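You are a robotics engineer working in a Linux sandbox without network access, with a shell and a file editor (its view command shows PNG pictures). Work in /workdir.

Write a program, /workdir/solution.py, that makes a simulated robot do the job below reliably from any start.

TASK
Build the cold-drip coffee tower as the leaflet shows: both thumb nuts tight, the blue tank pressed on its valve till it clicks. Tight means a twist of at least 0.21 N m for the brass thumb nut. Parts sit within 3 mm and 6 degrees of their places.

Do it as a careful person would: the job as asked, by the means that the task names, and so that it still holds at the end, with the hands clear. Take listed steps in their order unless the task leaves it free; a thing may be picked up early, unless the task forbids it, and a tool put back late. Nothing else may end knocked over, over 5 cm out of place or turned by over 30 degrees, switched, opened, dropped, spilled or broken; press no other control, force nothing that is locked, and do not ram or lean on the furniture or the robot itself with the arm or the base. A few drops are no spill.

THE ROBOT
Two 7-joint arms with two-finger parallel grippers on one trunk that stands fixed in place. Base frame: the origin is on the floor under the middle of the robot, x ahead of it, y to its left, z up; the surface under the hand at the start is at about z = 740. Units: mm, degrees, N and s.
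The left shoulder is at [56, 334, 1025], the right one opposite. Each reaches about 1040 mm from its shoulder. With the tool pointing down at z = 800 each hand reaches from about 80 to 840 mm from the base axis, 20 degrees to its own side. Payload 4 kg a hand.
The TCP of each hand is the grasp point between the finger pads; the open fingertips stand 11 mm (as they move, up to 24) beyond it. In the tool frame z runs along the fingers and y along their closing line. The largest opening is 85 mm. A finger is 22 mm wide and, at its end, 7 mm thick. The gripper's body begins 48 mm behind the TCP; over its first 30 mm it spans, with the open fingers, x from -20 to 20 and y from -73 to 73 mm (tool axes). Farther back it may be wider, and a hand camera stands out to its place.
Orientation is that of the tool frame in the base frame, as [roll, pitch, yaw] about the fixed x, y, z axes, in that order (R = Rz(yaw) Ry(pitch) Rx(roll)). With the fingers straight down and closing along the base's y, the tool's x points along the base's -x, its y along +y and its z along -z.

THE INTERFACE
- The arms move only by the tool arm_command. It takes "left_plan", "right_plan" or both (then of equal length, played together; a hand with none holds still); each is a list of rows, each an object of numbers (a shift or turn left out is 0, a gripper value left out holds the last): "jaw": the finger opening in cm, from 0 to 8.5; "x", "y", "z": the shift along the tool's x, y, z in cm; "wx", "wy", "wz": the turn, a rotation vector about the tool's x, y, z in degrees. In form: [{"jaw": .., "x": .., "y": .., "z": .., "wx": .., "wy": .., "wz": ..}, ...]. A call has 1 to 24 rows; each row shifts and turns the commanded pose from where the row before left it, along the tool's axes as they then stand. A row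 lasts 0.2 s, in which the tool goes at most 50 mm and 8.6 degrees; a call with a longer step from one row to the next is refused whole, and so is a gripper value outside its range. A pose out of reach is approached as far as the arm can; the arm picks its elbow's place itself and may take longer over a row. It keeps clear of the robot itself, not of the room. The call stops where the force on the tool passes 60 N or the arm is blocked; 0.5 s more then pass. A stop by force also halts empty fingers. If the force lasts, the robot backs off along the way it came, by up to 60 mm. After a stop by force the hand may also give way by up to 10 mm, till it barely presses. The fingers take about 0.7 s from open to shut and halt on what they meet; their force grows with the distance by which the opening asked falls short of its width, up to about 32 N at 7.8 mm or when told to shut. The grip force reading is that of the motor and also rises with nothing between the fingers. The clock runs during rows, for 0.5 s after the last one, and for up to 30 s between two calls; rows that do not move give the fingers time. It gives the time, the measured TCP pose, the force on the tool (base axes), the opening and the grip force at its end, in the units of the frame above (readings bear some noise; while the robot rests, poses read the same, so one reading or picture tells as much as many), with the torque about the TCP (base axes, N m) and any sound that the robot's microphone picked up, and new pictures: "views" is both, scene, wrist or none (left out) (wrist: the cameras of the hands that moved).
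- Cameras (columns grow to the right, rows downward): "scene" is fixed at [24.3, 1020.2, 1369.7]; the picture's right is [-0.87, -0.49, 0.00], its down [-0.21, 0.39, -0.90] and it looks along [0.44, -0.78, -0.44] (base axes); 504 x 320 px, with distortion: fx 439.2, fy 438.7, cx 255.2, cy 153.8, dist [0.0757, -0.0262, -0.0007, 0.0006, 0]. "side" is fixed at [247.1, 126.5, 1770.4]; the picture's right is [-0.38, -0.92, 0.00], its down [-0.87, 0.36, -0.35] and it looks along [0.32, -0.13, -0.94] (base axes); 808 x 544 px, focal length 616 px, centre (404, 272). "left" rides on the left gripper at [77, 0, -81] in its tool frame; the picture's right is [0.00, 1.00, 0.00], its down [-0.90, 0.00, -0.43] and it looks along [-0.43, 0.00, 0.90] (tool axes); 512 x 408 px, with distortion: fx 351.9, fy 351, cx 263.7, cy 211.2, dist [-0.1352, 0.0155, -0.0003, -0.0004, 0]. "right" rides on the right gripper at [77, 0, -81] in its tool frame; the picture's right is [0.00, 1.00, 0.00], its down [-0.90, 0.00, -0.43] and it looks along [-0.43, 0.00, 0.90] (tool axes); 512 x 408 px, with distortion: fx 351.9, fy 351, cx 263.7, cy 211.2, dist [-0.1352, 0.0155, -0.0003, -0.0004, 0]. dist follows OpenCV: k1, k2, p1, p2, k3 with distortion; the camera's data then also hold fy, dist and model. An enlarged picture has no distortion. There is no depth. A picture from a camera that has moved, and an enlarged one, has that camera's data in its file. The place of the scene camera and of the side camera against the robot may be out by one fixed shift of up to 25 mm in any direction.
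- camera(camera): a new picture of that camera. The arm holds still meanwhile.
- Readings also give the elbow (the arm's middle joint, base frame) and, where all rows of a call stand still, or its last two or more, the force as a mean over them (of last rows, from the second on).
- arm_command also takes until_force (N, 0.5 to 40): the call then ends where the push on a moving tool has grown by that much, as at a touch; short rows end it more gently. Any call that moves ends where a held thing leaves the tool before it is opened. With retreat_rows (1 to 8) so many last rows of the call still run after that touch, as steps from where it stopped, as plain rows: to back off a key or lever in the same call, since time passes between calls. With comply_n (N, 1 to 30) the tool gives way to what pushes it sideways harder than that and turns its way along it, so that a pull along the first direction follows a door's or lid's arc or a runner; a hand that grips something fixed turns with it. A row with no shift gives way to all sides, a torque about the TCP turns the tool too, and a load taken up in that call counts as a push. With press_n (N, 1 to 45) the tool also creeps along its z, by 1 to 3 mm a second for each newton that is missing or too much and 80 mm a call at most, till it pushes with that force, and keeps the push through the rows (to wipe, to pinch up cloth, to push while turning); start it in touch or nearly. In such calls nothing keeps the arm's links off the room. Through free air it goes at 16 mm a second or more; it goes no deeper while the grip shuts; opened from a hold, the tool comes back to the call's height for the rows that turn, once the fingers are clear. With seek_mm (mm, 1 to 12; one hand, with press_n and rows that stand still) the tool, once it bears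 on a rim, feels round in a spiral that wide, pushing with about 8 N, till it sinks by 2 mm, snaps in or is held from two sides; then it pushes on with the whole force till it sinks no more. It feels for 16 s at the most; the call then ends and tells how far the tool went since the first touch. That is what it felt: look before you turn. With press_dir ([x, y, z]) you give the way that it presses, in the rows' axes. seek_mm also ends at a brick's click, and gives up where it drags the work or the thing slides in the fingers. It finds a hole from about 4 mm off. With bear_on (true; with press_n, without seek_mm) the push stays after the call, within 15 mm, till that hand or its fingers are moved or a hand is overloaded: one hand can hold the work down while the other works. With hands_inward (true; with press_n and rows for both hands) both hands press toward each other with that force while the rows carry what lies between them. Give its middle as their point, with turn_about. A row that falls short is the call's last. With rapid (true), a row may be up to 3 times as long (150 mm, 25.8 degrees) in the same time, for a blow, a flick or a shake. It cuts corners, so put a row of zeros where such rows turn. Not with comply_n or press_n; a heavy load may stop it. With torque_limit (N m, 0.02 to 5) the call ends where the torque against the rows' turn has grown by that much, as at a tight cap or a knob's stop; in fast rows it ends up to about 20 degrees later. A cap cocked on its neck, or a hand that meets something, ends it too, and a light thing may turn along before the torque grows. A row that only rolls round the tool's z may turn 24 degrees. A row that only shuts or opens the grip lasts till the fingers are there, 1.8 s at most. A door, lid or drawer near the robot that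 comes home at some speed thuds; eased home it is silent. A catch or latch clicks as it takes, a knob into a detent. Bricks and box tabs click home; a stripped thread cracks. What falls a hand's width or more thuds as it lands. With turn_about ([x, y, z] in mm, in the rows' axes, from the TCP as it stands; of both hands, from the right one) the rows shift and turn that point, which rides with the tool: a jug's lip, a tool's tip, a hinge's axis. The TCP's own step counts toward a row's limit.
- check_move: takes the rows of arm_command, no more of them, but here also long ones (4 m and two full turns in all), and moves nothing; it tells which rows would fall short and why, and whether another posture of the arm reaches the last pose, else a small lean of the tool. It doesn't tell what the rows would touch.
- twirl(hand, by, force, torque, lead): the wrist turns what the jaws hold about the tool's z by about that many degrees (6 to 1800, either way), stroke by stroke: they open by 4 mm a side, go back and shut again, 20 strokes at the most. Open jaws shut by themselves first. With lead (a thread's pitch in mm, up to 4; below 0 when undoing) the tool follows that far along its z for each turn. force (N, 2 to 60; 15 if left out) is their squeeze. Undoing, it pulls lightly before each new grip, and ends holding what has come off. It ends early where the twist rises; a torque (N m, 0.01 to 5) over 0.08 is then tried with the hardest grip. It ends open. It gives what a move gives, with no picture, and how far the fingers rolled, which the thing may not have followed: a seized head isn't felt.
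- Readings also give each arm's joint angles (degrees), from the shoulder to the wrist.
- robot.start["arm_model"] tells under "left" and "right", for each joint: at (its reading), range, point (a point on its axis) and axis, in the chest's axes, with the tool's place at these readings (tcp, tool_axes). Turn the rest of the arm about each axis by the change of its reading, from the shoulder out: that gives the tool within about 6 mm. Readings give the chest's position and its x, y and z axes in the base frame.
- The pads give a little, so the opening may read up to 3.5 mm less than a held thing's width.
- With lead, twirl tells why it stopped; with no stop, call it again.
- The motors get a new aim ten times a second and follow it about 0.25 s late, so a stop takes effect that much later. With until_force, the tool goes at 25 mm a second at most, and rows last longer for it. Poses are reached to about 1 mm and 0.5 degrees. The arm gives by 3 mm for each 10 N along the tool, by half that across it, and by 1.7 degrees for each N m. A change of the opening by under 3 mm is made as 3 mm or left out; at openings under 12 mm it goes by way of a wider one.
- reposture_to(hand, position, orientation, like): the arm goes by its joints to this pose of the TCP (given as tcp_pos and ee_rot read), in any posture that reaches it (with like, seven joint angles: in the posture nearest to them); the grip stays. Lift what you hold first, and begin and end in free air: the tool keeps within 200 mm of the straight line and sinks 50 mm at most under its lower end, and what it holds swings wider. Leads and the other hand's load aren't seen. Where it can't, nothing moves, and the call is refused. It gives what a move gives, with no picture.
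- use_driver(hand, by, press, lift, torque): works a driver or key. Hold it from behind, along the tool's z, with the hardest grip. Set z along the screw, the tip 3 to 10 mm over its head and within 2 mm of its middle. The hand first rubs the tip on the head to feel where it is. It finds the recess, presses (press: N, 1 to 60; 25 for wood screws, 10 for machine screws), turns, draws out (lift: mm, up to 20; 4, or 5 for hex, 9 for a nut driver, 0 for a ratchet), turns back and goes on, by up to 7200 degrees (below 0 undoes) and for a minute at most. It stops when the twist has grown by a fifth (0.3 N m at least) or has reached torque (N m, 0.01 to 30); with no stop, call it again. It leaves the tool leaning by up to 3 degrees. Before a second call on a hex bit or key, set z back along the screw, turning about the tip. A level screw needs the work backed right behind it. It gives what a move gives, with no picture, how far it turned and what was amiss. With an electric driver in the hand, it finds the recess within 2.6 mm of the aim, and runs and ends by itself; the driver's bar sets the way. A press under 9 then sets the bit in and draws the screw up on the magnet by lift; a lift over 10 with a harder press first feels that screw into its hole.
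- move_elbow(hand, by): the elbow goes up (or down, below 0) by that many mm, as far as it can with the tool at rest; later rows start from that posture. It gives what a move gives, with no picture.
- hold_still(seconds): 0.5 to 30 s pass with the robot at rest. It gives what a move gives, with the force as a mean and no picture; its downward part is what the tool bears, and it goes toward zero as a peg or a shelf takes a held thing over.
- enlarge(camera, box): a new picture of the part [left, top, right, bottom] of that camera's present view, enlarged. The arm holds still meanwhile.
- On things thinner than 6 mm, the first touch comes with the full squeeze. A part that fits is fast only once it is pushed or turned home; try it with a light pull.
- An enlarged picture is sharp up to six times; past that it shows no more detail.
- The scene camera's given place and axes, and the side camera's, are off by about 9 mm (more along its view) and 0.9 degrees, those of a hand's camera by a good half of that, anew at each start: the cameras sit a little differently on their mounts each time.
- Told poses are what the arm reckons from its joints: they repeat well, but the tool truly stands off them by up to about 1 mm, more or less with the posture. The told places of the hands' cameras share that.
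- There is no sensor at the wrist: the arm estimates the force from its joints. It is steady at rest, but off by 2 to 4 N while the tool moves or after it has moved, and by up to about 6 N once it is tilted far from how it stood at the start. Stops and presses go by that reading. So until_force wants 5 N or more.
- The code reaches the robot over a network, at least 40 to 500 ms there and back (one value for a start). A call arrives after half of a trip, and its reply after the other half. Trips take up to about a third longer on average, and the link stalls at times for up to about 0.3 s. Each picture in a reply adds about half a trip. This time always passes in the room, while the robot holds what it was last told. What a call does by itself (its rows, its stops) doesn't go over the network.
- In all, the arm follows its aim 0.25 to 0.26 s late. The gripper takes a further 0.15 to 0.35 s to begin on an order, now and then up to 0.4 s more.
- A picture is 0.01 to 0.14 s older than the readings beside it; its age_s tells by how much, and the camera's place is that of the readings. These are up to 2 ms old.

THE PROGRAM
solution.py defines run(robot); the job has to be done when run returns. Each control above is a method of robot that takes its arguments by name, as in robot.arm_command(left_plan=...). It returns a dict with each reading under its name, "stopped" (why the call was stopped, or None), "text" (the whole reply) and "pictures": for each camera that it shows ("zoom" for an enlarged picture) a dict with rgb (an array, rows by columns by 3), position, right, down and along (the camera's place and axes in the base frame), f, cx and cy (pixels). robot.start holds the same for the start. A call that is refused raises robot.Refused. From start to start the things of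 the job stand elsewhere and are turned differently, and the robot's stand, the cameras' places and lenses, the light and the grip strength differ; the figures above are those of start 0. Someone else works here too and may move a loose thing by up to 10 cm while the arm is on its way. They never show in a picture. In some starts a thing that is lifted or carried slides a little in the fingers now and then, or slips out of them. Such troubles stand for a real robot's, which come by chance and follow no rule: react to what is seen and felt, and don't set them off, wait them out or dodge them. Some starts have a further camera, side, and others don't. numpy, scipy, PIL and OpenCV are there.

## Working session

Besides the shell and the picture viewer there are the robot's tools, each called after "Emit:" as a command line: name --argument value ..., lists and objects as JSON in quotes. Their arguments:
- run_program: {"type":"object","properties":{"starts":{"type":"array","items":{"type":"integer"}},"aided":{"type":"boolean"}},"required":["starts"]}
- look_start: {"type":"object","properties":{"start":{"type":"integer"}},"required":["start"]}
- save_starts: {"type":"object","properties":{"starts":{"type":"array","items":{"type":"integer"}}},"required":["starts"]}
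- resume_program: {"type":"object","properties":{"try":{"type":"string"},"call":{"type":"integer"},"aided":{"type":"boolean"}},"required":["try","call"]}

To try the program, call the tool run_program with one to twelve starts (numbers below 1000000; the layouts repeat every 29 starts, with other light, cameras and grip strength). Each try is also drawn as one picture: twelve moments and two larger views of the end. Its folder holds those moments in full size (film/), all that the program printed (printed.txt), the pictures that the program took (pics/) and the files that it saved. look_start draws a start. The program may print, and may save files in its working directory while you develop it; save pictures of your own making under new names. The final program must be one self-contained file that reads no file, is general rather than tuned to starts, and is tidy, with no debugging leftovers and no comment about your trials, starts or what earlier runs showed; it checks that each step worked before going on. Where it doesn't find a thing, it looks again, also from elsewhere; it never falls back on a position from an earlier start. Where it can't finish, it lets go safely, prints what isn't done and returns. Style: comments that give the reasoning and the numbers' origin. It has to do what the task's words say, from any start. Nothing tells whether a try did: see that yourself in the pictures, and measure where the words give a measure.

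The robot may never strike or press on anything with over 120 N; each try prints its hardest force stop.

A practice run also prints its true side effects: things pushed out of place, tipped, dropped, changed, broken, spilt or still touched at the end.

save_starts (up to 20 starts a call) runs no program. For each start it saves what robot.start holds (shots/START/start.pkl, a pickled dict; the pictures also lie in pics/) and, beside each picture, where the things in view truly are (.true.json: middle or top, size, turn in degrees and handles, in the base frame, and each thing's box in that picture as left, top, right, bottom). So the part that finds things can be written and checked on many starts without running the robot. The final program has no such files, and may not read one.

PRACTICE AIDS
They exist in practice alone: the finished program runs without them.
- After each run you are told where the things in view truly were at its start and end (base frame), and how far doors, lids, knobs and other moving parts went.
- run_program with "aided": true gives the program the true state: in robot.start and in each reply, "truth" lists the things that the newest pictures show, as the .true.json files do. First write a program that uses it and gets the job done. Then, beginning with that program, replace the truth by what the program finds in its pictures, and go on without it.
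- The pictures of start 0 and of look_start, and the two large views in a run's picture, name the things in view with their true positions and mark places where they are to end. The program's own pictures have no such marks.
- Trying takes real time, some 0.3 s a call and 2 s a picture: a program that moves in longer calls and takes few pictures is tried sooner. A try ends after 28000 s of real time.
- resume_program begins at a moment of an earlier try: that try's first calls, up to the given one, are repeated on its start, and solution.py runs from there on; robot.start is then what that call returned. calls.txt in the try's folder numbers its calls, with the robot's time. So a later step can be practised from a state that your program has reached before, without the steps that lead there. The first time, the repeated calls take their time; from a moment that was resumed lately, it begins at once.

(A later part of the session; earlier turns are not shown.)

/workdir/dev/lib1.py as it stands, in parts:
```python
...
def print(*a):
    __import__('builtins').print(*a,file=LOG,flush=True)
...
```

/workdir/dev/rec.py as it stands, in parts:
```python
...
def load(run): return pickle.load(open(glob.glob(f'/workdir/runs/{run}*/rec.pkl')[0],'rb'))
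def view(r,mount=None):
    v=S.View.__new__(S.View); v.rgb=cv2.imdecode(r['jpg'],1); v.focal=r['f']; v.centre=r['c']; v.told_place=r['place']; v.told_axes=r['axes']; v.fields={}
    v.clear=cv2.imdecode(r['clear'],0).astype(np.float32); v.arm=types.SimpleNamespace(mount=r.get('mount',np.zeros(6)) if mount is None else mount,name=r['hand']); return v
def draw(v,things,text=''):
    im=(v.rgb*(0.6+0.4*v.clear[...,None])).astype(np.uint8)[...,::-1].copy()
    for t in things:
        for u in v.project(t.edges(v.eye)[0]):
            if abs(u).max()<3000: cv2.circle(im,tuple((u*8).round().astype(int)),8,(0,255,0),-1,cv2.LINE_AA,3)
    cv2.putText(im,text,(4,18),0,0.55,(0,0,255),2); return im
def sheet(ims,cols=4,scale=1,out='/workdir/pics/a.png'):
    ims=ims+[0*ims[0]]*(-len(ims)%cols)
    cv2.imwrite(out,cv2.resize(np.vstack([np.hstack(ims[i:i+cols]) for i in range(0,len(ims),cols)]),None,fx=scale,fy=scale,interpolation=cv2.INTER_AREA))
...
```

```bash
cd /workdir && cat src/f_job.py
```

```text
# --------------------------------------------------------------------- job

# The leaflet's steps: part, what it sits in or on, and its place along the base.
STEPS = (("carafe", "base", 0), ("funnel", "carafe", 0), ("dark board", "base", 0),
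         ("cup", "dark board", 0), ("filter", "cup", 0), ("spreader", "cup", 0),
         ("pale board", "base", 0), ("nut", "pale board", -POST), ("nut", "pale board", POST),
         ("valve", "pale board", 0), ("tank", "valve", 0), ("lid", "tank", 0))
FOUND = 0.5  # the least edge match of a thing that is there


class Job:
    def __init__(self, robot):
        readings = dict(robot.start)
        self.robot = robot
        self.arms = [Arm(robot, name, readings) for name in ("left", "right")]
        self.things = []  # all that stands on the table or in the tower
        self.tower = []   # the seated parts
        self.area = None  # half-planes round the things as first found: table for certain

    def named(self, name):
        return next(thing for thing in self.things if thing.name == name)

    @property
    def base(self):
        return self.named("base")

    def others(self, *things):
        return [thing for thing in self.things if thing not in things]

    # ------------------------------------------------------------- moving

    def rest_pose(self, arm):
        return np.array([420, 500 * arm.side, 1090, 15 * arm.side, 0], float)

    def travel(self, arm, goal, jaw=None):
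        """Goes to a pose, or to the nearest one above it that is safe to move in.

        The way curves round the shoulder, keeps the wrist from winding up, and is no
        higher than it has to be, so that a part that slips has little to fall.
        """
        for other in self.arms:
            if other is not arm and np.linalg.norm(other.place - self.rest_pose(other)[:3]) > 60:
                self.route(other, self.rest_pose(other))
        self.route(arm, goal, jaw)

    def route(self, arm, goal, jaw=None):
        start, shoulder = arm.pose, np.array([58, 335 * arm.side])
        ends = [[np.linalg.norm(pose[:2] - shoulder), arm.bearing(pose), wrap(pose[3] - arm.bearing(pose)), pose[4]]
                for pose in (start, goal)]
        radius, bearing, twist, pitch = np.linspace(*ends, 40).T
        load = [(arm.held().footing() - arm.place) @ arm.axes] if arm.load else []
        things = self.others(arm.load)
        for _ in range(6):
            path = np.c_[shoulder + radius[:, None] * heading(bearing)[:, :2],
                         np.full(40, goal[2]), bearing + twist, pitch]
            points = arm_points(arm.side, path, max(arm.opening, jaw or 0), load)
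            z = safe_height(points, path, things)
            z[0], z[-1] = max(z[0], start[2]), max(z[-1], goal[2])
            z = np.minimum(np.maximum.accumulate(z), np.maximum.accumulate(z[::-1])[::-1])
            run = np.append(0, np.cumsum(np.linalg.norm(np.diff(path[:, :2], axis=0), axis=1)))
            path[:, 2] = (z - abs(run - run[:, None])).max(1)  # no steeper than 45 degrees
            excess = posture(arm.side, path)[1] - MAX_STRETCH
            if excess[1:].max() < 1:
                break
            radius[1:] -= 1.1 * np.maximum(excess[1:], 0)
        stopped = None
        if path[0, 2] > start[2] + 2:
            stopped = arm.move_to(path[0])
        stopped = stopped or arm.follow(path, jaw=jaw)
        if stopped:
            raise Trouble(f"the {arm.name} arm stopped on its way: {stopped}")

    # ------------------------------------------------------------- looking

    def sight(self, arm, thing, span):
        """Looks at a standing thing; returns it as it is found, or None."""
        view = arm.look(thing.corners(), span + 3)
        if arm.load:
            view.hide(arm.held().corners())
        if thing.kind.oblong:
            found, match = view.fit(thing, SLIDE_TURN, [span, span, span / 2])
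        else:
            found, match = view.fit(thing, SLIDE, [span, span])
        return found if match > FOUND else None

    def calibrate(self, arm):
        """Finds the camera's true mount from sights of one part from all sides.

        The told mount is some millimetres out, and the parts have 0.5 mm of play.
        """
        def handiness(thing):
            return (abs(np.linalg.norm(thing.place[:2] - [58, 335 * arm.side]) - 500)
                    + max(0, 260 - np.linalg.norm(thing.place - self.base.place)))

        marks = [thing for thing in self.things if thing.name in ("funnel", "spreader", "cup", "tank", "lid", "nut")]
        for mark in sorted(marks, key=handiness)[:3]:
            views = []
            for twist, height, back, aside in CALIBRATION_POSES:
                azimuth = arm.bearing(mark.place) + twist
                place = mark.place + height * UP - back * heading(azimuth) + aside * heading(azimuth + 90)
                self.travel(arm, np.append(place, [azimuth, 0]), jaw=85)
                views.append(arm.look(mark.corners(), 16))
            if solve_mount(arm, mark, views):
                return
        raise Trouble(f"the {arm.name} camera could not be calibrated")

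    # ------------------------------------------------------------ planning

    def rate(self, thing, ignored, touched=(), loaded=True):
        return {arm: rate_grips(arm.side, thing, self.others(ignored), touched, loaded) for arm in self.arms}

    def free_spots(self, part, keep_off=()):
        """Places on the table with room for a part, with the gap round each."""
        spots = grid(spaced(340, 800, 20), spaced(-600, 600, 20), spaced(0, 150, 30) if part.kind.oblong else [0])
        rim = standing(part.name, (0, 0)).footing()
        points = rim @ spin(spots[:, 2:] * UP).transpose(0, 2, 1) + (spots * [1, 1, 0])[:, None]
        gaps = np.where((points[..., :2] @ self.area[:, :2].T + self.area[:, 2]).max((1, 2)) < 0, 60.0, 0)
        for thing in [*self.others(part), *keep_off]:
            inside = np.linalg.norm(spots[:, :2] - thing.place[:2], axis=1) < 50
            gaps = np.minimum(gaps, np.where(inside, 0, next(thing.gaps(points))[0].min(1)))
        return spots[gaps > 14], gaps[gaps > 14]

    def plan_relay(self, part, starts, onward=None, keep_off=()):
        """A move to a free spot; with onward, to one from which that move can be made."""
        spots, gaps = self.free_spots(part, keep_off)
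        score = np.linalg.norm(spots[:, :2] - part.place[:2], axis=1) / 15 - gaps
        for ratings, lean in ((starts, 90), onward or (starts, 90)):
            cheapest = np.full(len(spots), np.inf)
            for arm, (_, costs) in ratings.items():
                for pitch in PITCHES[np.isfinite(costs.min(1)) & (PITCHES <= lean)]:
                    poses = np.c_[spots[:, :2], np.full(len(spots), TABLE + 120), arm.bearing(spots), 0 * gaps + pitch]
                    cheapest = np.minimum(cheapest, strain(arm.side, poses))
            score += 20 * cheapest
        best = Move(np.inf)
        for _ in range(14):
            if not np.isfinite(score).any():
                break
            x, y, yaw = spots[score.argmin()]
            score[np.linalg.norm(spots - [x, y, yaw], axis=1) < 35] = np.inf
            spot = standing(part.name, (x, y), yaw)
            there = self.rate(spot, part)
            move = best_move(starts, there, spot)
            if onward:
                move.cost += best_move(there, onward[0], None, onward[1]).cost
            best = min(best, move, key=lambda m: m.cost)
        return best

    def plan(self, part, seat, holder):
        """The next move of a part: into its seat, or to a spot from where that is possible."""
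        starts, ends = self.rate(part, part), self.rate(seat, part, [holder])
        move = best_move(starts, ends, seat, part.kind.lean)
        if move.cost > 12:
            relay = self.plan_relay(part, starts, (ends, part.kind.lean))
            if relay.cost + 3 < move.cost:
                move = relay
        if not np.isfinite(move.cost):
            raise Trouble(f"no hand can bring the {part.name} to its place")
        return move

    # ------------------------------------------------------ pick and place

    def update(self, arm, thing, span):
        """Corrects a thing's place from a look at it."""
        found = self.sight(arm, thing, span)
        if found is None:
            raise Trouble(f"the {thing.name} is not where it should be")
        thing.place, thing.axes = found.place, found.axes

    def grip(self, part, move):
        """Puts the fingers on a part, with a look from above, before and after they shut."""
        arm, kind, turn = move.arm, part.kind, move.azimuth - part.yaw
        self.travel(arm, grip_pose(part, move.azimuth, move.pitch), jaw=open_width(kind))
        self.update(arm, part, 8)
        pose = grip_pose(part, part.yaw + turn, move.pitch)
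        arm.move_to(np.r_[pose[:2], arm.place[2], pose[3:]])
        if arm.move_to(pose, speed=10, until_force=12):
            raise Trouble(f"the hand met something on its way down to the {part.name}")
        self.update(arm, part, 4)
        arm.settle(grip_pose(part, part.yaw + turn, move.pitch))
        arm.set_jaw(0)
        if abs(arm.opening - kind.width + 1) > 3.5:
            raise Trouble(f"the fingers shut to {arm.opening} mm on the {part.name}")

    def pick(self, part, move):
        arm = move.arm
        self.grip(part, move)
        # On the table its height is known, which pins its place in the hand better than
        # its size in the picture does. The difference serves for the sights in the air.
        self.update(arm, part, 3)
        arm.load, arm.bias = part, np.zeros(3)
        arm.note_hold(part)
        on_table = arm.hold[0]
        self.check_hold(arm)
        arm.bias = arm.hold[0] - on_table
        arm.note_hold(part)
        if arm.shift(40 * UP, speed=8):
            raise Trouble(f"the {part.name} did not come up with the hand")

    def check_hold(self, arm):
        """Measures how the load lies in the fingers; it may have slid or swung."""
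        held = arm.held()
        x, y, z = arm.axes.T
        twists = np.block([[np.array([x, z, y, 0 * y, 0 * y]), np.array([0 * y, 0 * y, 0 * y, y, z])]])
        view = arm.look(held.corners(), 8)
        held.place = held.place + arm.axes @ arm.bias
        found, match = view.fit(held, twists[[0, 1, 3]], [5, 7, 8])
        if match < FOUND * 2:
            found, match = view.fit(held, twists[[0, 1, 3]], [12, 18, 25])
        count = 5 if held.kind.oblong else 4
        found, match = view.fit(found, twists[:count], [0.5] * count)
        if match < FOUND:
            raise Trouble(f"the {held.name} is not seen in the fingers")
        found.place = found.place - arm.axes @ arm.bias
        arm.note_hold(found)

    def pose_for(self, arm, goal, azimuth):
        """The pose at which the load is upright at the goal."""
        place, axes = arm.hold
        pose = np.array([0, 0, 0, azimuth, np.degrees(np.arctan2(axes[0, 2], -axes[2, 2]))])
        if goal.kind.oblong:
            skew = goal.yaw - Thing(goal.name, place, tool_axes(pose) @ axes).yaw
            pose[3] += wrap(2 * skew) / 2
        pose[:3] = goal.place - tool_axes(pose) @ place
        return pose

    def lower(self, arm, pose, lead):
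        """Lowers the load till it bears; returns how far it then is above the pose."""
        arm.settle(moved(pose, (lead + 4) * UP))
        force = 7  # the least that the arm's force estimate can tell from its own friction
        for _ in range(4):
            before = arm.place[2]
            arm.shift((pose[2] - 6 - before) * UP, speed=2.5, until_force=force)
            short = arm.place[2] - pose[2]
            if short < 2 or (before - arm.place[2] < 1 and (short > lead - 3 or force > 7)):
                break
            if short < lead - 3:  # in its guide but sticking
                force = 13
        if arm.opening < arm.load.kind.width - 5:
            raise Trouble(f"the {arm.load.name} left the fingers")
        return short

    def hover(self, arm, goal, azimuth, lead):
        """Brings the load just over its goal; returns the pose that puts it there."""
        self.travel(arm, moved(self.pose_for(arm, goal, azimuth), (lead + 8) * UP))
        self.check_hold(arm)
        pose = self.pose_for(arm, goal, azimuth)
        arm.move_to(np.r_[pose[:2], arm.place[2], pose[3:]])
        if arm.move_to(moved(pose, (lead + 8) * UP), speed=10, until_force=12):
            raise Trouble(f"the {goal.name} met something on its way down")
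        return pose

    def let_go(self, arm):
        part, arm.load = arm.load, None
        arm.set_jaw(part.kind.width + (4 if part.name == "filter" else 12))  # little room inside the cup
        self.withdraw(arm)

    def withdraw(self, arm):
        pose = arm.pose[None]
        load = [(arm.held().footing() - arm.place) @ arm.axes] if arm.load else []
        height = safe_height(arm_points(arm.side, pose, arm.opening, load), pose, self.others(arm.load))[0]
        arm.shift(max(height - pose[0, 2], 5) * UP, speed=10 if arm.load else 25)

    def set_down(self, move):
        arm, part = move.arm, move.arm.load
        pose = self.hover(arm, move.goal, move.end_azimuth, 0)
        if abs(self.lower(arm, pose, 0)) > 4:
            raise Trouble(f"the {part.name} did not meet the table")
        part.place, part.axes = move.goal.place, move.goal.axes
        self.let_go(arm)

    # ------------------------------------------------------------ assembly

    def seat_on(self, name, holder, along):
        return standing(name, holder.to_world([along, 0, 0]), holder.yaw, KINDS[name].seat)

    def look_at(self, arm, thing, azimuth, span=5):
        """Measures a thing from straight above, with the hand turned as it will work there."""
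        pose = np.r_[thing.place + (thing.kind.top + 60) * UP - 60 * heading(azimuth), azimuth, 0]
        self.travel(arm, pose, jaw=85)
        self.update(arm, thing, span)

    def insert(self, move, holder, along):
        """Puts the load into its seat, judged by the depth at which it bears."""
        arm, part = move.arm, move.arm.load
        kind = part.kind
        for attempt in range(4):
            if not kind.oblong:
                # Held back a little, the load leaves the camera a view of its seat.
                pose = self.pose_for(arm, self.seat_on(part.name, holder, along), move.end_azimuth)
                self.travel(arm, moved(pose, (kind.lead + 50) * UP - 35 * heading(pose[3])))
                self.update(arm, holder, 5)
            seat = self.seat_on(part.name, holder, along)
            pose = self.hover(arm, seat, move.end_azimuth, kind.lead)
            short = self.lower(arm, pose, kind.lead)
            if abs(short) < (5 if part.name == "tank" else 3):
                break
            self.withdraw(arm)
        else:
            raise Trouble(f"the {part.name} does not go into its seat")
        part.place, part.axes = seat.place, seat.axes
        if part.name == "tank":
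            self.press_home(arm)
        if part.name == "nut":
            self.tighten(arm, part)
        self.let_go(arm)
        self.update(arm, part, 3)
        self.tower.append(part)

    def press_home(self, arm):
        arm.shift(-14 * UP, speed=1, until_force=30)

    def tighten(self, arm, nut):
        for _ in range(8):
            reply = arm.call("twirl", hand=arm.name, by=1800, force=15, torque=0.3, lead=1.1)
            found, match = arm.look(nut.corners(), 6).fit(nut, np.eye(6)[:3], [2, 2, 8])
            if reply["stopped"]:
                break
        nut.place = nut.place - 7 * UP

    def install(self, name, holder_name, along):
        holder = self.named(holder_name)
        part = next(thing for thing in self.things if thing.name == name and thing not in self.tower)
        for _ in range(8):
            seat = self.seat_on(name, holder, along)
            move = self.plan(part, seat, holder)
            try:
                if move.goal is seat and part.kind.oblong:  # a board in the hand hides the posts
                    self.look_at(move.arm, holder, move.end_azimuth)
                self.pick(part, move)
                if move.goal is seat:
                    return self.insert(move, holder, along)
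                self.set_down(move)
            except Trouble as trouble:
                self.recover(move.arm, part, trouble)
        raise Trouble(f"the {name} could not be put in place")

    def recover(self, arm, part, trouble):
        if arm.load and arm.opening > part.kind.width - 5:
            raise trouble
        arm.load = None
        arm.set_jaw(max(arm.opening, open_width(part.kind)))
        self.withdraw(arm)
        self.look_again(arm, part)

    # ----------------------------------------------------- the base's place

    def overreach(self, places, yaws):
        """The greatest stretch that upright work on the posts and between them calls for."""
        spots = places[:, None] + np.array([-POST, 0, POST])[:, None] * heading(yaws)[:, None]
        poses = np.concatenate([spots + 260 * UP, np.zeros(spots.shape[:2] + (2,))], -1)
        return np.min([posture(arm.side, poses)[1] for arm in self.arms], 0).max(1)

    def plan_slide(self):
        """The least slide that brings the base in reach, and the parts that lie in its way."""
        base = self.base
        shifts = grid(spaced(-180, 0, 12), spaced(-100, 100, 20), spaced(-60, 60, 12))
        shifts = shifts[self.overreach(base.place + shifts * [1, 1, 0], base.yaw + shifts[:, 2]) < 710]
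        best = np.inf, None, None
        for shift in shifts[np.linalg.norm(shifts, axis=1).argsort()][:300]:
            stages = [standing("base", (base.place + t * shift)[:2], base.yaw + t * shift[2])
                      for t in np.linspace(0.1, 1, 10)]
            swept = np.vstack([stage.footing() for stage in stages])
            blockers = [thing for thing in self.others(base) if next(thing.gaps(swept))[0].min() < 12]
            cost = np.linalg.norm(shift) + sum(
                np.inf if thing.name in ("tube", "leaflet") else 160 if thing.name == "valve" else 80
                for thing in blockers)
            if cost < best[0]:
                best = cost, stages, blockers
        if best[1] is None:
            raise Trouble("the base is out of reach and hemmed in")
        return best[1:]

    def slide_base(self, goal):
        """Draws the base along the table by its ring."""
        base, best = self.base, Move(np.inf)
        for arm in self.arms:
            azimuths, costs = rate_grips(arm.side, base, self.things)
            end_azimuths, end_costs = rate_grips(arm.side, goal, [*self.others(base), goal])
            totals = np.where(PITCHES[:, None] <= base.kind.lean, costs + end_costs, np.inf)
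            i, j = np.unravel_index(totals.argmin(), totals.shape)
            if totals[i, j] < best.cost:
                best = Move(totals[i, j], arm, PITCHES[i], azimuths[j], end_azimuths[j], goal)
        if best.arm is None:
            raise Trouble("no hand can take the base by its ring")
        arm = best.arm
        self.grip(base, best)
        arm.move_to(np.r_[grip_pose(goal, best.end_azimuth, best.pitch)[:2], arm.place[2],
                          best.end_azimuth, best.pitch], speed=5)
        base.place, base.axes = goal.place, goal.axes
        arm.set_jaw(open_width(base.kind))
        self.withdraw(arm)
        self.look_at(arm, base, best.end_azimuth, 20)

    def bring_base_in_reach(self):
        """The nuts and boards need an upright hand, which reaches less far than a leaning one."""
        for _ in range(8):
            if self.overreach(self.base.place[None], np.array([self.base.yaw]))[0] < 722:
                return
            stages, blockers = self.plan_slide()
            if not blockers:
                self.slide_base(stages[-1])
                continue
            part = blockers[0]
            move = self.plan_relay(part, self.rate(part, part), keep_off=stages)
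            if move.arm is None:
                raise Trouble(f"there is no room to put the {part.name} out of the base's way")
            try:
                self.pick(part, move)
                self.set_down(move)
            except Trouble as trouble:
                self.recover(move.arm, part, trouble)

    def build(self):
        for arm in self.arms:
            arm.move_to(np.r_[400, 400 * arm.side, 1130, arm.pose[3:]])
        for arm in self.arms:
            arm.reposture(self.rest_pose(arm))
        self.survey()
        self.area = ConvexHull(np.vstack([t.footing()[:, :2] for t in self.things if t.name != "leaflet"])).equations
        for arm in self.arms:
            self.calibrate(arm)
        self.bring_base_in_reach()
        for step in STEPS:
            self.install(*step)
        for arm in self.arms:
            self.travel(arm, self.rest_pose(arm))


def run(robot):
    Job(robot).build()
```

```bash
cd /workdir && cat src/z_dev.py dev/rec.py dev/tr.py dev/meas3.py
```

```text
# ---- development hooks
import os, pickle, builtins, time as _time
_LOG = open('log.txt', 'w') if os.path.exists('.link') else None
np.set_printoptions(precision=2, suppress=True, linewidth=220)
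def log(*a): builtins.print(*a, file=_LOG, flush=True)
REC = dict(fits=[], survey=[]); TRUTH = {}; _state = dict(n=0)
def _short(n): return {'dark shelf board': 'dark board', 'pale shelf board': 'pale board'}.get(n, n.split()[-1])
def _note(r):
    seen = {}
    for t in r.get('truth', []): seen.setdefault(_short(t['name']), []).append(t)
    for n, ts in seen.items():
        if n == 'nut' and len(ts) < 2:
            old = TRUTH.get(n, [])
            if len(old) == 2: old.sort(key=lambda o: np.linalg.norm(np.array(o['centre']) - ts[0]['centre'])); old[0] = ts[0]
            elif not old or np.linalg.norm(np.array(old[0]['centre']) - ts[0]['centre']) > 20: TRUTH[n] = old + ts
        else: TRUTH[n] = ts
class Spy:
    def __init__(s, robot): s._r = robot; s.start = robot.start; s.Refused = robot.Refused; _note(robot.start)
    def __getattr__(s, name):
        def f(**k):
            r = getattr(s._r, name)(**k); _state['n'] += 1; _note(r)
            if 'time' in r: _state['t'] = r['time']
            extra = [l for l in r['text'].split('\n') if l and not l.startswith(('left_', 'right_', 'time', 'chest', 'left joints', 'right joints'))]
            if name not in ('enlarge', 'camera') and (extra or r['stopped']):
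                h = k.get('hand') or ('left' if 'left_plan' in k else 'right')
                log(f"      #{_state['n']} {name} {[e.replace('the force on the tool changed by as much as was asked', 'touch').split(';')[0] for e in extra]} F", r.get(h + '_contact_force'), r.get(h + '_moment'), r.get(h + '_tcp_pos'), r.get(h + '_width'))
            return r
        return f
def _true(thing):
    ts = TRUTH.get(thing.name, [])
    if not ts: return None
    c = thing.to_world(UP * thing.kind.top / 2)
    t = min(ts, key=lambda t: np.linalg.norm(t['centre'] - c))
    return f"err {c - t['centre']} tilt {t['tilt']}" + (f" dyaw {wrap(2 * (thing.yaw - t['yaw'])) / 2:.1f}" if thing.kind.oblong else '')
_fit = View.fit
def _fit2(self, thing, twists, spans):
    found, match = _fit(self, thing, twists, spans)
    import inspect; who = [f.function for f in inspect.stack(0)[1:5]]
    if 'solve_mount' not in who or spans[0] == 1:
        ang = Rotation.from_matrix(found.axes @ thing.axes.T).as_rotvec(degrees=True)
        if who[0] not in ('solve_mount', 'check_hold') and 'solve_mount' not in who: log(f"    #{_state['n']} fit {thing.name} {who[2] if who[1] == 'update' else who[0]} m={match:.2f} d={found.place - thing.place}" + (f" a={ang[2]:.2f}" if thing.kind.oblong else '') + f" {_true(found)}")
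        _state['match'] = match
        REC['fits'].append(dict(n=_state['n'], who=who, name=thing.name, jpg=cv2.imencode('.png', self.rgb)[1], f=self.focal, c=self.centre, place=self.told_place, axes=self.told_axes,
            mount=self.arm.mount.copy(), clear=cv2.imencode('.png', self.clear.astype(np.uint8))[1], guess=(thing.place, thing.axes), found=(found.place, found.axes), match=match, twists=twists, spans=spans,
            tool=(self.arm.place, self.arm.axes), opening=self.arm.opening, hand=self.arm.name, truth=pickle.loads(pickle.dumps(TRUTH.get(thing.name)))))
    return found, match
View.fit = _fit2
def _wrap(cls, name, after=None, before=None):
    f = getattr(cls, name)
    def g(self, *a, **k):
        if before: before(self, *a, **k)
        r = f(self, *a, **k)
        if after: after(self, r, *a, **k)
        return r
    setattr(cls, name, g)
_wrap(Job, 'install', before=lambda s, *a: log(f"== #{_state['n']} t={_state.get('t')} install", a))
_wrap(Job, 'plan', after=lambda s, m, part, seat, *a: log(f"  plan {part.name} at {part.place[:2]} {m.arm.name} pitch {m.pitch} az {m.azimuth:.0f}->{m.end_azimuth:.0f} cost {m.cost:.1f}", '' if m.goal is seat else f'RELAY {m.goal.place[:2]}'))
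_wrap(Job, 'lower', after=lambda s, r, arm, pose, lead: log(f"  #{_state['n']} lower short {r:.1f} lateral {arm.place[:2] - pose[:2]} F {arm.reading('contact_force')}"))
def _route(s, r, arm, goal, jaw=None):
    j = np.array(arm.reading('joint angles')); d = j - posture(arm.side, arm.pose)[0]; e = arm.pose - goal; e[3] = wrap(e[3])
    if abs(e[[0, 1, 3, 4]]).max() > 4 or abs(d[[4, 5, 6]]).max() > 30: log(f"    #{_state['n']} route {arm.name} miss {e} joints {j} off {d.round()}")
_wrap(Job, 'route', after=_route)
_wrap(Arm, 'settle', after=lambda s, r, pose: (np.hypot(*(s.place - pose[:3])[:2]) > 0.3) and log(f"    #{_state['n']} settle left {s.place - pose[:3]}"))
def _h0(s, arm): _state['hold'] = arm.hold
def _h1(s, r, arm):
    p, a = _state.pop('hold'); log(f"    #{_state['n']} hold {arm.load.name} m={_state['match']:.2f} d={arm.hold[0] - p} a={Rotation.from_matrix(arm.hold[1] @ a.T).as_rotvec(degrees=True)} {_true(arm.held())}")
_wrap(Job, 'check_hold', before=_h0, after=_h1)
_wrap(Job, 'plan_slide', after=lambda s, r: log('  slide', s.base.place, round(s.base.yaw), '->', r[0][-1].place, round(r[0][-1].yaw), [t.name for t in r[1]]))
_sm = solve_mount
def solve_mount(arm, mark, views):
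    ok = _sm(arm, mark, views)
    d = np.array([_fit(v, mark, np.eye(6)[:3], [1, 1, 1])[0].place - mark.place for v in views])
    log(f"  mount {arm.name} {ok} on {mark.name} {arm.mount} rms {np.sqrt((d ** 2).mean(0))} {_true(mark)}"); return ok
def _survey(self, again=False):
    for arm in self.arms:
        for x, y in ((465, 390), (735, 390), (735, 120), (465, 120)):
            self.travel(arm, np.array([x, y * arm.side, 1080, 0, 25.5]))
            v = arm.look()
            REC['survey'].append(dict(jpg=cv2.imencode('.png', v.rgb)[1], f=v.focal, c=v.centre, place=v.told_place, axes=v.told_axes, hand=arm.name, clear=cv2.imencode('.png', v.clear.astype(np.uint8))[1], mount=arm.mount.copy(), truth=pickle.loads(pickle.dumps(TRUTH))))
    if again: return
    REC['truth'] = pickle.loads(pickle.dumps(TRUTH))
    self.things = [standing(n, t['centre'], t['yaw'] if KINDS[n].oblong else 0) for n, ts in TRUTH.items() if n in KINDS and n != 'leaflet' for t in ts]
if not hasattr(Job, 'survey'): Job.survey = _survey
def _again(self, arm, part):
    _survey(self, True)
    for th in self.things:
        if th not in self.tower:
            t = min(TRUTH[th.name], key=lambda t: np.linalg.norm(t['centre'] - th.place))
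            if np.linalg.norm((t['centre'] - th.place)[:2]) > 3 or th is part: log('   refind', th.name, th.place, t['centre'], t['yaw'], t['tilt'])
            if th is part and (10 < t['tilt'] < (170 if th.kind.oblong else 999) or abs(t['foot_top_z'][0] - 740) > 3): raise RuntimeError('lying')
            n = standing(th.name, t['centre'], t['yaw'] if th.kind.oblong else 0); th.place, th.axes = n.place, n.axes
if not hasattr(Job, 'look_again'): Job.look_again = _again
_wrap(Job, 'recover', before=lambda s, arm, part, tr: log(f"  !! #{_state['n']} {tr}"))
_run = run
def run(robot):
    try: _run(Spy(robot))
    except Exception:
        import traceback; log('\n'.join(l for l in traceback.format_exc().split('\n') if not l.startswith('    ') and ' in g' not in l)[-700:]); builtins.print(traceback.format_exc().strip().split('\n')[-1][:200])
    log('end', _state); pickle.dump(REC, open('rec.pkl', 'wb'))
import pickle,sys,glob,types,numpy as np,cv2
sys.path.insert(0,'/workdir')
import importlib, final as S
np.set_printoptions(precision=2,suppress=True,linewidth=220)
def load(run): return pickle.load(open(glob.glob(f'/workdir/runs/{run}*/rec.pkl')[0],'rb'))
def view(r,mount=None):
    v=S.View.__new__(S.View); v.rgb=cv2.imdecode(r['jpg'],1); v.focal=r['f']; v.centre=r['c']; v.told_place=r['place']; v.told_axes=r['axes']; v.fields={}
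    v.clear=cv2.imdecode(r['clear'],0).astype(np.float32); v.arm=types.SimpleNamespace(mount=r.get('mount',np.zeros(6)) if mount is None else mount,name=r['hand']); return v
def draw(v,things,text=''):
    im=(v.rgb*(0.6+0.4*v.clear[...,None])).astype(np.uint8)[...,::-1].copy()
    for t in things:
        for u in v.project(t.edges(v.eye)[0]):
            if abs(u).max()<3000: cv2.circle(im,tuple((u*8).round().astype(int)),8,(0,255,0),-1,cv2.LINE_AA,3)
    cv2.putText(im,text,(4,18),0,0.55,(0,0,255),2); return im
def sheet(ims,cols=4,scale=1,out='/workdir/pics/a.png'):
    ims=ims+[0*ims[0]]*(-len(ims)%cols)
    cv2.imwrite(out,cv2.resize(np.vstack([np.hstack(ims[i:i+cols]) for i in range(0,len(ims),cols)]),None,fx=scale,fy=scale,interpolation=cv2.INTER_AREA))
if __name__=='__main__':
    ims=[]
    for a in sys.argv[1:]:
        run,ns=a.split(':'); R=load(run)
        for n in ns.split(','):
            r=[r for r in R['fits'] if r['n']==int(n)][-1]
            ims.append(draw(view(r),[S.Thing(r['name'],*r['found'])],f"{run} #{n} {r['match']:.2f}"))
    sheet(ims,4,0.9)
import pickle,json,glob,numpy as np
def truth(s):
    T={}
    for f in glob.glob(f'/workdir/shots/{s}/pics/*.true.json'):
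        for t in json.load(open(f))['things']:
            T[(t['name'],tuple(t['centre']))]=t
    return list(T.values())
from meas import *
from scipy.ndimage import maximum_filter
x,names=pickle.load(open('/workdir/dev/cal7.pkl','rb'))
def field(rgb,k=2.0,s0=0.8,s1=3.0):
    im=cv2.GaussianBlur(rgb.astype(np.float32),(0,0),s0)
    gx=cv2.Scharr(im,-1,1,0)/32; gy=cv2.Scharr(im,-1,0,1)/32
    xx,yy,xy=(gx*gx).sum(2),(gy*gy).sum(2),(gx*gy).sum(2)
    e=xx+yy
    n=cv2.GaussianBlur(e,(0,0),s1)+k*np.median(e)+0.5
    return np.dstack([(xx-yy)/n,2*xy/n])
if __name__=='__main__':
  ims=[]
  for i,n in enumerate(names):
    c=x[12+2*i:14+2*i]; rs=np.arange(0.5,32,0.125); zs=np.arange(-2,70,0.25)
    A={s:np.zeros((len(zs),len(rs))) for s in 'nf'}; cnt=0
    for k,o in enumerate(out):
        if o['tag']!=n or k==78: continue
        cal=np.r_[x[:6] if o['cam']=='left' else x[6:12],0]; F=field(o['pic']['rgb']); cnt+=1
        if cnt==1: ims.append(np.clip(np.hypot(F[...,0],F[...,1])*110,0,255).astype(np.uint8))
        e=np.array(o['pic']['position'])[:2]-c; near=np.cos(th)*e[0]+np.sin(th)*e[1]>0
        for j,z in enumerate(zs):
            P=np.stack([c[0]+rs[:,None]*np.cos(th),c[1]+rs[:,None]*np.sin(th),740+z+0*rs[:,None]*th],-1)
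            q=proj(o,P,cal).astype(np.float32); t=np.roll(q,1,1)-np.roll(q,-1,1); t/=np.linalg.norm(t,axis=2,keepdims=True)
            f=cv2.remap(F,q[...,0],q[...,1],1)
            g=f[...,0]*(t[...,1]**2-t[...,0]**2)-f[...,1]*2*t[...,0]*t[...,1]
            A['n'][j]+=g[:,near].mean(1); A['f'][j]+=g[:,~near].mean(1)
    A['o']=np.minimum(A['n'],A['f'])
    print(n,cnt)
    for s in 'onf':
        Acc=A[s]/cnt
        pk=np.argwhere((Acc==maximum_filter(Acc,(9,7)))&(Acc>0.45)); pk=sorted(pk,key=lambda p:-Acc[tuple(p)])[:7]
        print('  ',s,' '.join(f'({rs[p[1]]:.1f},{zs[p[0]]:.1f}):{Acc[tuple(p)]:.2f}' for p in pk))
  cv2.imwrite('/workdir/pics/a.png',cv2.resize(np.vstack([np.hstack(ims[:5]),np.hstack(ims[5:])]),None,fx=.7,fy=.7,interpolation=cv2.INTER_AREA))
```

```bash
cd /workdir && cut -c1-190 runs/013_start11/log.txt | tail -62
```

```text
  #309 lower short -0.1 lateral [0.02 0.86] F [0.7, -0.6, 2.3]
      #310 twirl ['fingers rolled: 900.0', 'strokes: 6'] F [0.1, -0.4, 0.1] [0.14, -0.18, 0.14] [484.4, -150.7, 980.0] 41.2
    #311 fit nut tighten m=0.98 d=[-0.38  0.47 -2.44] err [ 0.32 -0.97  0.56] tilt 0
      #312 twirl ['fingers rolled: 770.0', 'strokes: 5'] F [-0.1, 0.5, 1.8] [-0.07, -0.32, 0.11] [484.0, -150.4, 976.9] 41.2
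    #313 fit nut tighten m=0.96 d=[-0.12  0.28 -5.38] err [ 0.57 -1.15 -0.38] tilt 0
      #314 twirl ['fingers rolled: 501.0', 'strokes: 5', 'stopped: the twist at the wrist rose to the torque asked for'] F [0.2, -0.4, -0.9] [0.12, -0.18, 0.14] [484.8, -150.3, 975.6] 41.2
    #315 fit nut tighten m=1.16 d=[-0.69 -0.59 -5.66] err [ 0.01 -2.03  1.34] tilt 0
    #318 fit nut insert m=0.98 d=[-0.81 -0.09  0.  ] err [-0.12 -1.53  0.  ] tilt 0
== #318 t=649.0 install ('nut', 'pale board', 70.0)
  plan nut at [ 678. -378.] right pitch 0 az 8->46 cost 2.9 
    #320 fit nut grip m=1.19 d=[-0.31 -0.44  0.  ] err [-0.31 -0.44  0.  ] tilt 0
    #323 fit nut grip m=1.09 d=[-0.31  0.    0.  ] err [-0.62 -0.44  0.  ] tilt 0
    #325 fit nut pick m=1.00 d=[-0.03 -0.25  0.  ] err [-0.66 -0.69  0.  ] tilt 1
    #326 hold nut m=1.21 d=[ 0.63  0.03 -0.88] a=[-0.   -0.13 -0.  ] err [-0.01 -0.63  0.88] tilt 1
    #330 fit pale board insert m=2.01 d=[-0.5   0.62  0.  ] a=0.30 err [ 0.17 -0.27  0.  ] tilt 0 dyaw -0.2
    #332 hold nut m=1.01 d=[-0.25  0.37  0.44] a=[-0. -0.  0.] err [ 0.77 -0.84 -0.74] tilt 1
      #339 arm_command ['stopped in row 6 (right hand): touch'] F [-0.5, -0.8, 1.4] [0.07, -0.2, 0.19] [500.8, -11.4, 981.7] 26.7
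  #339 lower short 0.1 lateral [ 0.17 -0.5 ] F [-0.5, -0.8, 1.4]
      #340 twirl ['fingers rolled: 920.0', 'strokes: 6'] F [1.2, 0.6, 1.5] [0.05, 0.04, 0.09] [500.6, -11.5, 978.5] 41.2
    #341 fit nut tighten m=1.00 d=[-0.59 -0.34 -1.84] err [ 0.19 -1.03  1.16] tilt 0
      #342 twirl ['fingers rolled: 720.0', 'strokes: 5'] F [-0.4, 0.2, 1.3] [-0.01, -0.32, 0.23] [500.9, -11.6, 976.8] 41.2
    #343 fit nut tighten m=1.05 d=[-0.31 -0.25 -4.47] err [ 0.47 -0.93  0.53] tilt 0
      #344 twirl ['fingers rolled: 502.0', 'strokes: 5', 'stopped: the twist at the wrist rose to the torque asked for'] F [-0.3, 1.6, 0.0] [-0.19, -0.27, 0.07] [500.4, -11.6, 975.2] 41.2
    #345 fit nut tighten m=1.15 d=[-0.22 -0.25 -6.22] err [ 0.56 -0.93  0.78] tilt 0
    #348 fit nut insert m=1.03 d=[ 0.   -0.22  0.  ] err [ 0.78 -0.9   0.  ] tilt 0
== #348 t=854.5 install ('valve', 'pale board', 0)
  plan valve at [ 521. -490.] right pitch 0 az 0->39 cost 2.4 
    #350 fit valve grip m=1.55 d=[ 0.56 -1.06  0.  ] err [ 0.56 -1.06  0.  ] tilt 0
    #353 fit valve grip m=1.53 d=[-0.16 -0.03  0.  ] err [ 0.41 -1.09  0.  ] tilt 0
    #360 settle left [-0.11 -0.41 -0.37]
    #362 fit valve pick m=1.10 d=[-0.62 -0.75  0.  ] err [-0.22 -0.84  0.  ] tilt 1
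    #363 hold valve m=1.52 d=[-2.13 -0.19  1.  ] a=[ 0.  -1.7  0. ] err [-1.73 -0.66 -1.01] tilt 1
    #367 fit pale board insert m=1.55 d=[ 0.12 -0.62  0.  ] a=0.00 err [ 0.3  -0.89  0.  ] tilt 0 dyaw -0.2
    #369 hold valve m=1.63 d=[-0.07  0.38  0.22] a=[ 0.  -1.7  0. ] err [ 1.05 -1.03 -0.43] tilt 1
      #377 arm_command ['stopped in row 13 (right hand): touch'] F [0.1, 0.5, 1.8] [-0.07, -0.26, 0.28] [492.2, -81.9, 979.7] 13.9
  #377 lower short -0.4 lateral [ 0.41 -0.1 ] F [0.1, 0.5, 1.8]
    #380 fit valve insert m=1.55 d=[-0.31  0.12  0.  ] err [ 0.98 -0.77  0.  ] tilt 0
== #380 t=895.0 install ('tank', 'valve', 0)
  plan tank at [ 834. -299.] right pitch 20 az 8->39 cost 5.7 
    #382 fit tank grip m=2.15 d=[ 0.38 -0.88  0.  ] err [ 0.38 -0.88  0.  ] tilt 0
    #385 fit tank grip m=2.20 d=[-0.31 -0.12  0.  ] err [ 0.06 -1.    0.  ] tilt 0
    #389 fit tank pick m=2.16 d=[ 0.25 -0.44  0.  ] err [ 0.31 -1.44  0.  ] tilt 0
    #390 hold tank m=2.18 d=[ 0.1   0.   -0.03] a=[-0.    0.13  0.  ] err [ 0.32 -1.44  0.06] tilt 0
    #394 fit valve insert m=1.63 d=[-0.19 -0.41  0.  ] err [ 0.8  -1.17  0.  ] tilt 0
    #396 hold tank m=2.12 d=[-0.03 -0.06 -0.46] a=[-0.    0.13  0.  ] err [-0.23 -0.9   0.33] tilt 0
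    #405 settle left [-0.25 -0.18  0.62]
      #406 arm_command ['stopped in row 11 (right hand): touch'] F [0.7, 0.8, 3.1] [-0.17, 0.02, 0.26] [490.0, -83.7, 1017.5] 56.7
  #406 lower short 1.8 lateral [-0.05  0.12] F [0.7, 0.8, 3.1]
      #407 arm_command ['heard: snap'] F [-2.8, -0.3, 22.0] [-0.27, -0.01, 0.16] [490.1, -82.8, 1016.1] 56.7
    #410 fit tank insert m=2.05 d=[0.19 0.06 0.  ] err [-0.02 -1.11  0.  ] tilt 0
== #410 t=934.0 install ('lid', 'tank', 0)
  plan lid at [ 536. -249.] right pitch 0 az -15->39 cost 2.7 
    #413 fit lid grip m=1.97 d=[ 1.06 -0.06  0.  ] err [ 1.06 -0.06  0.  ] tilt 0
    #416 fit lid grip m=2.02 d=[-0.38 -0.09  0.  ] err [ 0.69 -0.16  0.  ] tilt 0
    #421 fit lid pick m=1.86 d=[-0.34 -0.34  0.  ] err [ 0.34 -0.5   0.  ] tilt 0
    #422 hold lid m=1.89 d=[ 0.27 -0.03 -0.21] a=[0.  0.5 0. ] err [ 0.51 -0.51  0.21] tilt 0
    #426 fit tank insert m=2.11 d=[0.44 0.19 0.  ] err [ 0.42 -0.92  0.  ] tilt 0
    #428 hold lid m=1.34 d=[-3.94  0.47  4.09] a=[-0.   -0.57 -0.  ] err [-2.34 -3.56 -4.59] tilt 0
      #435 arm_command ['stopped in row 7 (right hand): touch'] F [-1.0, -0.1, 2.6] [0.08, -0.25, 0.29] [495.9, -78.2, 1054.4] 15.5
  #435 lower short 0.8 lateral [-0.06  0.76] F [-1.0, -0.1, 2.6]
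    #438 fit lid insert m=0.66 d=[-3.03 -2.53  0.  ] err [-3.61 -4.45 -4.  ] tilt 11
end {'n': 441, 't': 975.6, 'match': np.float64(0.6554066008786407)}
```

```bash
cd /workdir && cut -c1-190 runs/013_start3/log.txt | tail -22; echo; cut -c1-190 runs/013_start5/log.txt | tail -32
```

```text
  mount left True on funnel [ 1.77 -1.97  2.14  0.35  0.22  0.49] rms [0.14 0.2  0.22] err [-1.15 -0.18  0.  ] tilt 0
  mount right True on nut [-0.55 -2.   -4.5  -0.07 -0.28 -0.03] rms [0.11 0.14 0.61] err [0.37 0.07 0.  ] tilt 0
  slide [695.  56. 740.] -100 -> [647.  76. 740.] -112 ['pale board']
    #66 fit pale board grip m=2.84 d=[-0.62 -0.75  0.  ] a=0.30 err [-0.62 -0.75  0.  ] tilt 0 dyaw 0.3
    #69 fit pale board grip m=2.47 d=[-0.12 -0.19  0.  ] a=0.00 err [-0.75 -0.94  0.  ] tilt 0 dyaw 0.3
    #78 fit pale board pick m=2.44 d=[-0.94 -0.06  0.  ] a=0.04 err [-0.69 -1.    0.  ] tilt 0 dyaw 0.3
    #79 hold pale board m=2.45 d=[ 0.1  -0.06  0.12] a=[ 0.   -0.11  0.04] err [-1.64 -1.12 -0.12] tilt 0 dyaw 0.3
    #83 hold pale board m=2.05 d=[-1.38 -0.5  -0.31] a=[-0.   -0.04  0.08] err [-1.01 -0.03  0.3 ] tilt 0 dyaw -0.0
    #92 settle left [ 0.85  0.09 -0.19]
      #93 arm_command ['stopped in row 4 (left hand): touch'] F [-0.9, 1.0, 1.3] [0.25, -0.04, 0.01] [582.6, -121.1, 761.6] 58.0
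  #93 lower short 0.5 lateral [ 1.35 -0.31] F [-0.9, 1.0, 1.3]
  slide [695.  56. 740.] -100 -> [647.  76. 740.] -112 []
Traceback (most recent call last):
  File "solution.py", line 1230, in run
  File "solution.py", line 1132, in run
  File "solution.py", line 1124, in build
  File "solution.py", line 1103, in bring_base_in_reach
  File "solution.py", line 1086, in slide_base
<run_path>.Trouble: no hand can take the base by its ring

end {'n': 95, 't': 178.2, 'match': np.float64(2.0483575381912478)}

  mount left False on cup [0. 0. 0. 0. 0. 0.] rms [1.2  1.33 0.86] err [-42.  76.   0.] tilt 0
  mount left True on funnel [ 5.51 -1.1   1.76 -0.28 -0.42 -0.67] rms [0.14 0.12 0.22] err [-1.06  0.69  0.  ] tilt 0
  mount right True on nut [ 5.16 -2.01  3.28  0.    0.02 -0.23] rms [0.13 0.07 0.71] err [-1.09  1.84  0.  ] tilt 0
  slide [729. -75. 740.] 180 -> [645. -95. 740.] 120 ['nut']
    #89 fit nut grip m=1.19 d=[-0.44  0.44  0.  ] err [-0.44  0.44  0.  ] tilt 0
    #92 fit nut grip m=1.00 d=[-0.16  0.22  0.  ] err [-0.59  0.66  0.  ] tilt 0
    #99 settle left [0.67 0.34 0.59]
    #101 fit nut pick m=0.92 d=[-0.06  0.19  0.  ] err [-0.66 -0.16  0.  ] tilt 1
    #102 hold nut m=1.06 d=[-0.33  0.03 -0.16] a=[ 0.   -1.79 -0.  ] err [-0.78 -0.14  0.13] tilt 1
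    #106 hold nut m=1.04 d=[ 1.56 -0.13 -0.42] a=[-0.    1.53  0.  ] err [-0.46 -0.4   0.24] tilt 1
      #108 arm_command ['stopped in row 7 (left hand): touch'] F [-0.9, -1.7, 0.7] [0.27, -0.16, -0.16] [559.9, 119.9, 817.6] 28.1
  !! #108 the nut met something on its way down
Traceback (most recent call last):
  File "solution.py", line 1230, in run
  File "solution.py", line 1132, in run
  File "solution.py", line 1124, in build
  File "solution.py", line 1113, in bring_base_in_reach
  File "solution.py", line 1041, in recover
  File "solution.py", line 1111, in bring_base_in_reach
  File "solution.py", line 967, in set_down
  File "solution.py", line 951, in hover
<run_path>.Trouble: the nut met something on its way down

end {'n': 108, 't': 217.5, 'match': np.float64(1.0385133140713552)}
```

View /workdir/start0/pics/000_side.png

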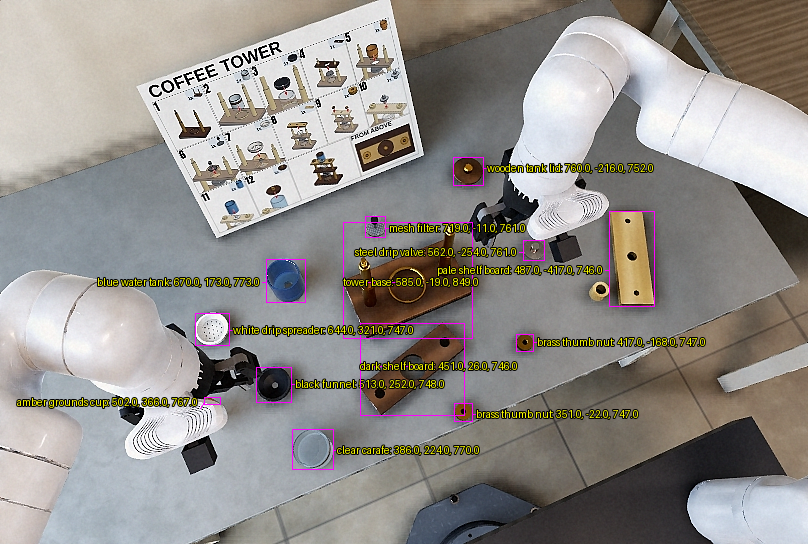

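```bash
cd /workdir && cat > dev/t1.py <<'E'
from rec import *
R=load('013_start5')
ims=[draw(view(r),[]) for r in R['survey'][:8]]
sheet([ims[i] for i in (1,2,6,5,0,3,7,4)],4,0.9)
print(ims[0].shape, R['survey'][0]['f'], R['survey'][0]['c'], R['survey'][0]['place'])
print({k:[(t['centre'],t['yaw'],t.get('size')) for t in v] for k,v in R['truth'].items()})
E
cd dev && python3 t1.py
```

```text
(410, 512, 3) 302.6 [264.8 212.6] [ 498.5  389.5 1186.9]
{'base': [([729.0, -75.0, 849.0], 180.0, [200.0, 110.0, 218.0])], 'carafe': [([838.0, 141.0, 770.0], -10.0, [57.0, 57.0, 60.0])], 'funnel': [([541.0, 9.0, 748.0], 120.0, [57.0, 57.0, 16.0])], 'dark board': [([695.0, 179.0, 746.0], -22.0, [180.0, 58.0, 12.0])], 'cup': [([526.0, 236.0, 767.0], -177.0, [54.0, 54.0, 54.0])], 'filter': [([472.0, 130.0, 761.0], -81.0, [36.0, 36.0, 41.0])], 'spreader': [([634.0, 69.0, 747.0], -78.0, [56.0, 56.0, 15.0])], 'pale board': [([802.0, -294.0, 746.0], -96.0, [180.0, 58.0, 12.0])], 'valve': [([527.0, -234.0, 761.0], 20.0, [38.0, 38.0, 42.0])], 'lid': [([691.0, -353.0, 752.0], 132.0, [57.0, 57.0, 24.0])], 'nut': [([594.0, -123.0, 747.0], 96.0, [28.0, 28.0, 14.0]), ([587.0, -366.0, 747.0], -19.0, [28.0, 28.0, 14.0])], 'tank': [([707.0, -580.0, 773.0], -176.0, [57.0, 57.0, 66.0])], 'leaflet': [([1002.0, -207.0, 873.0], -86.0, [420.0, 193.0, 265.0])]}
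```

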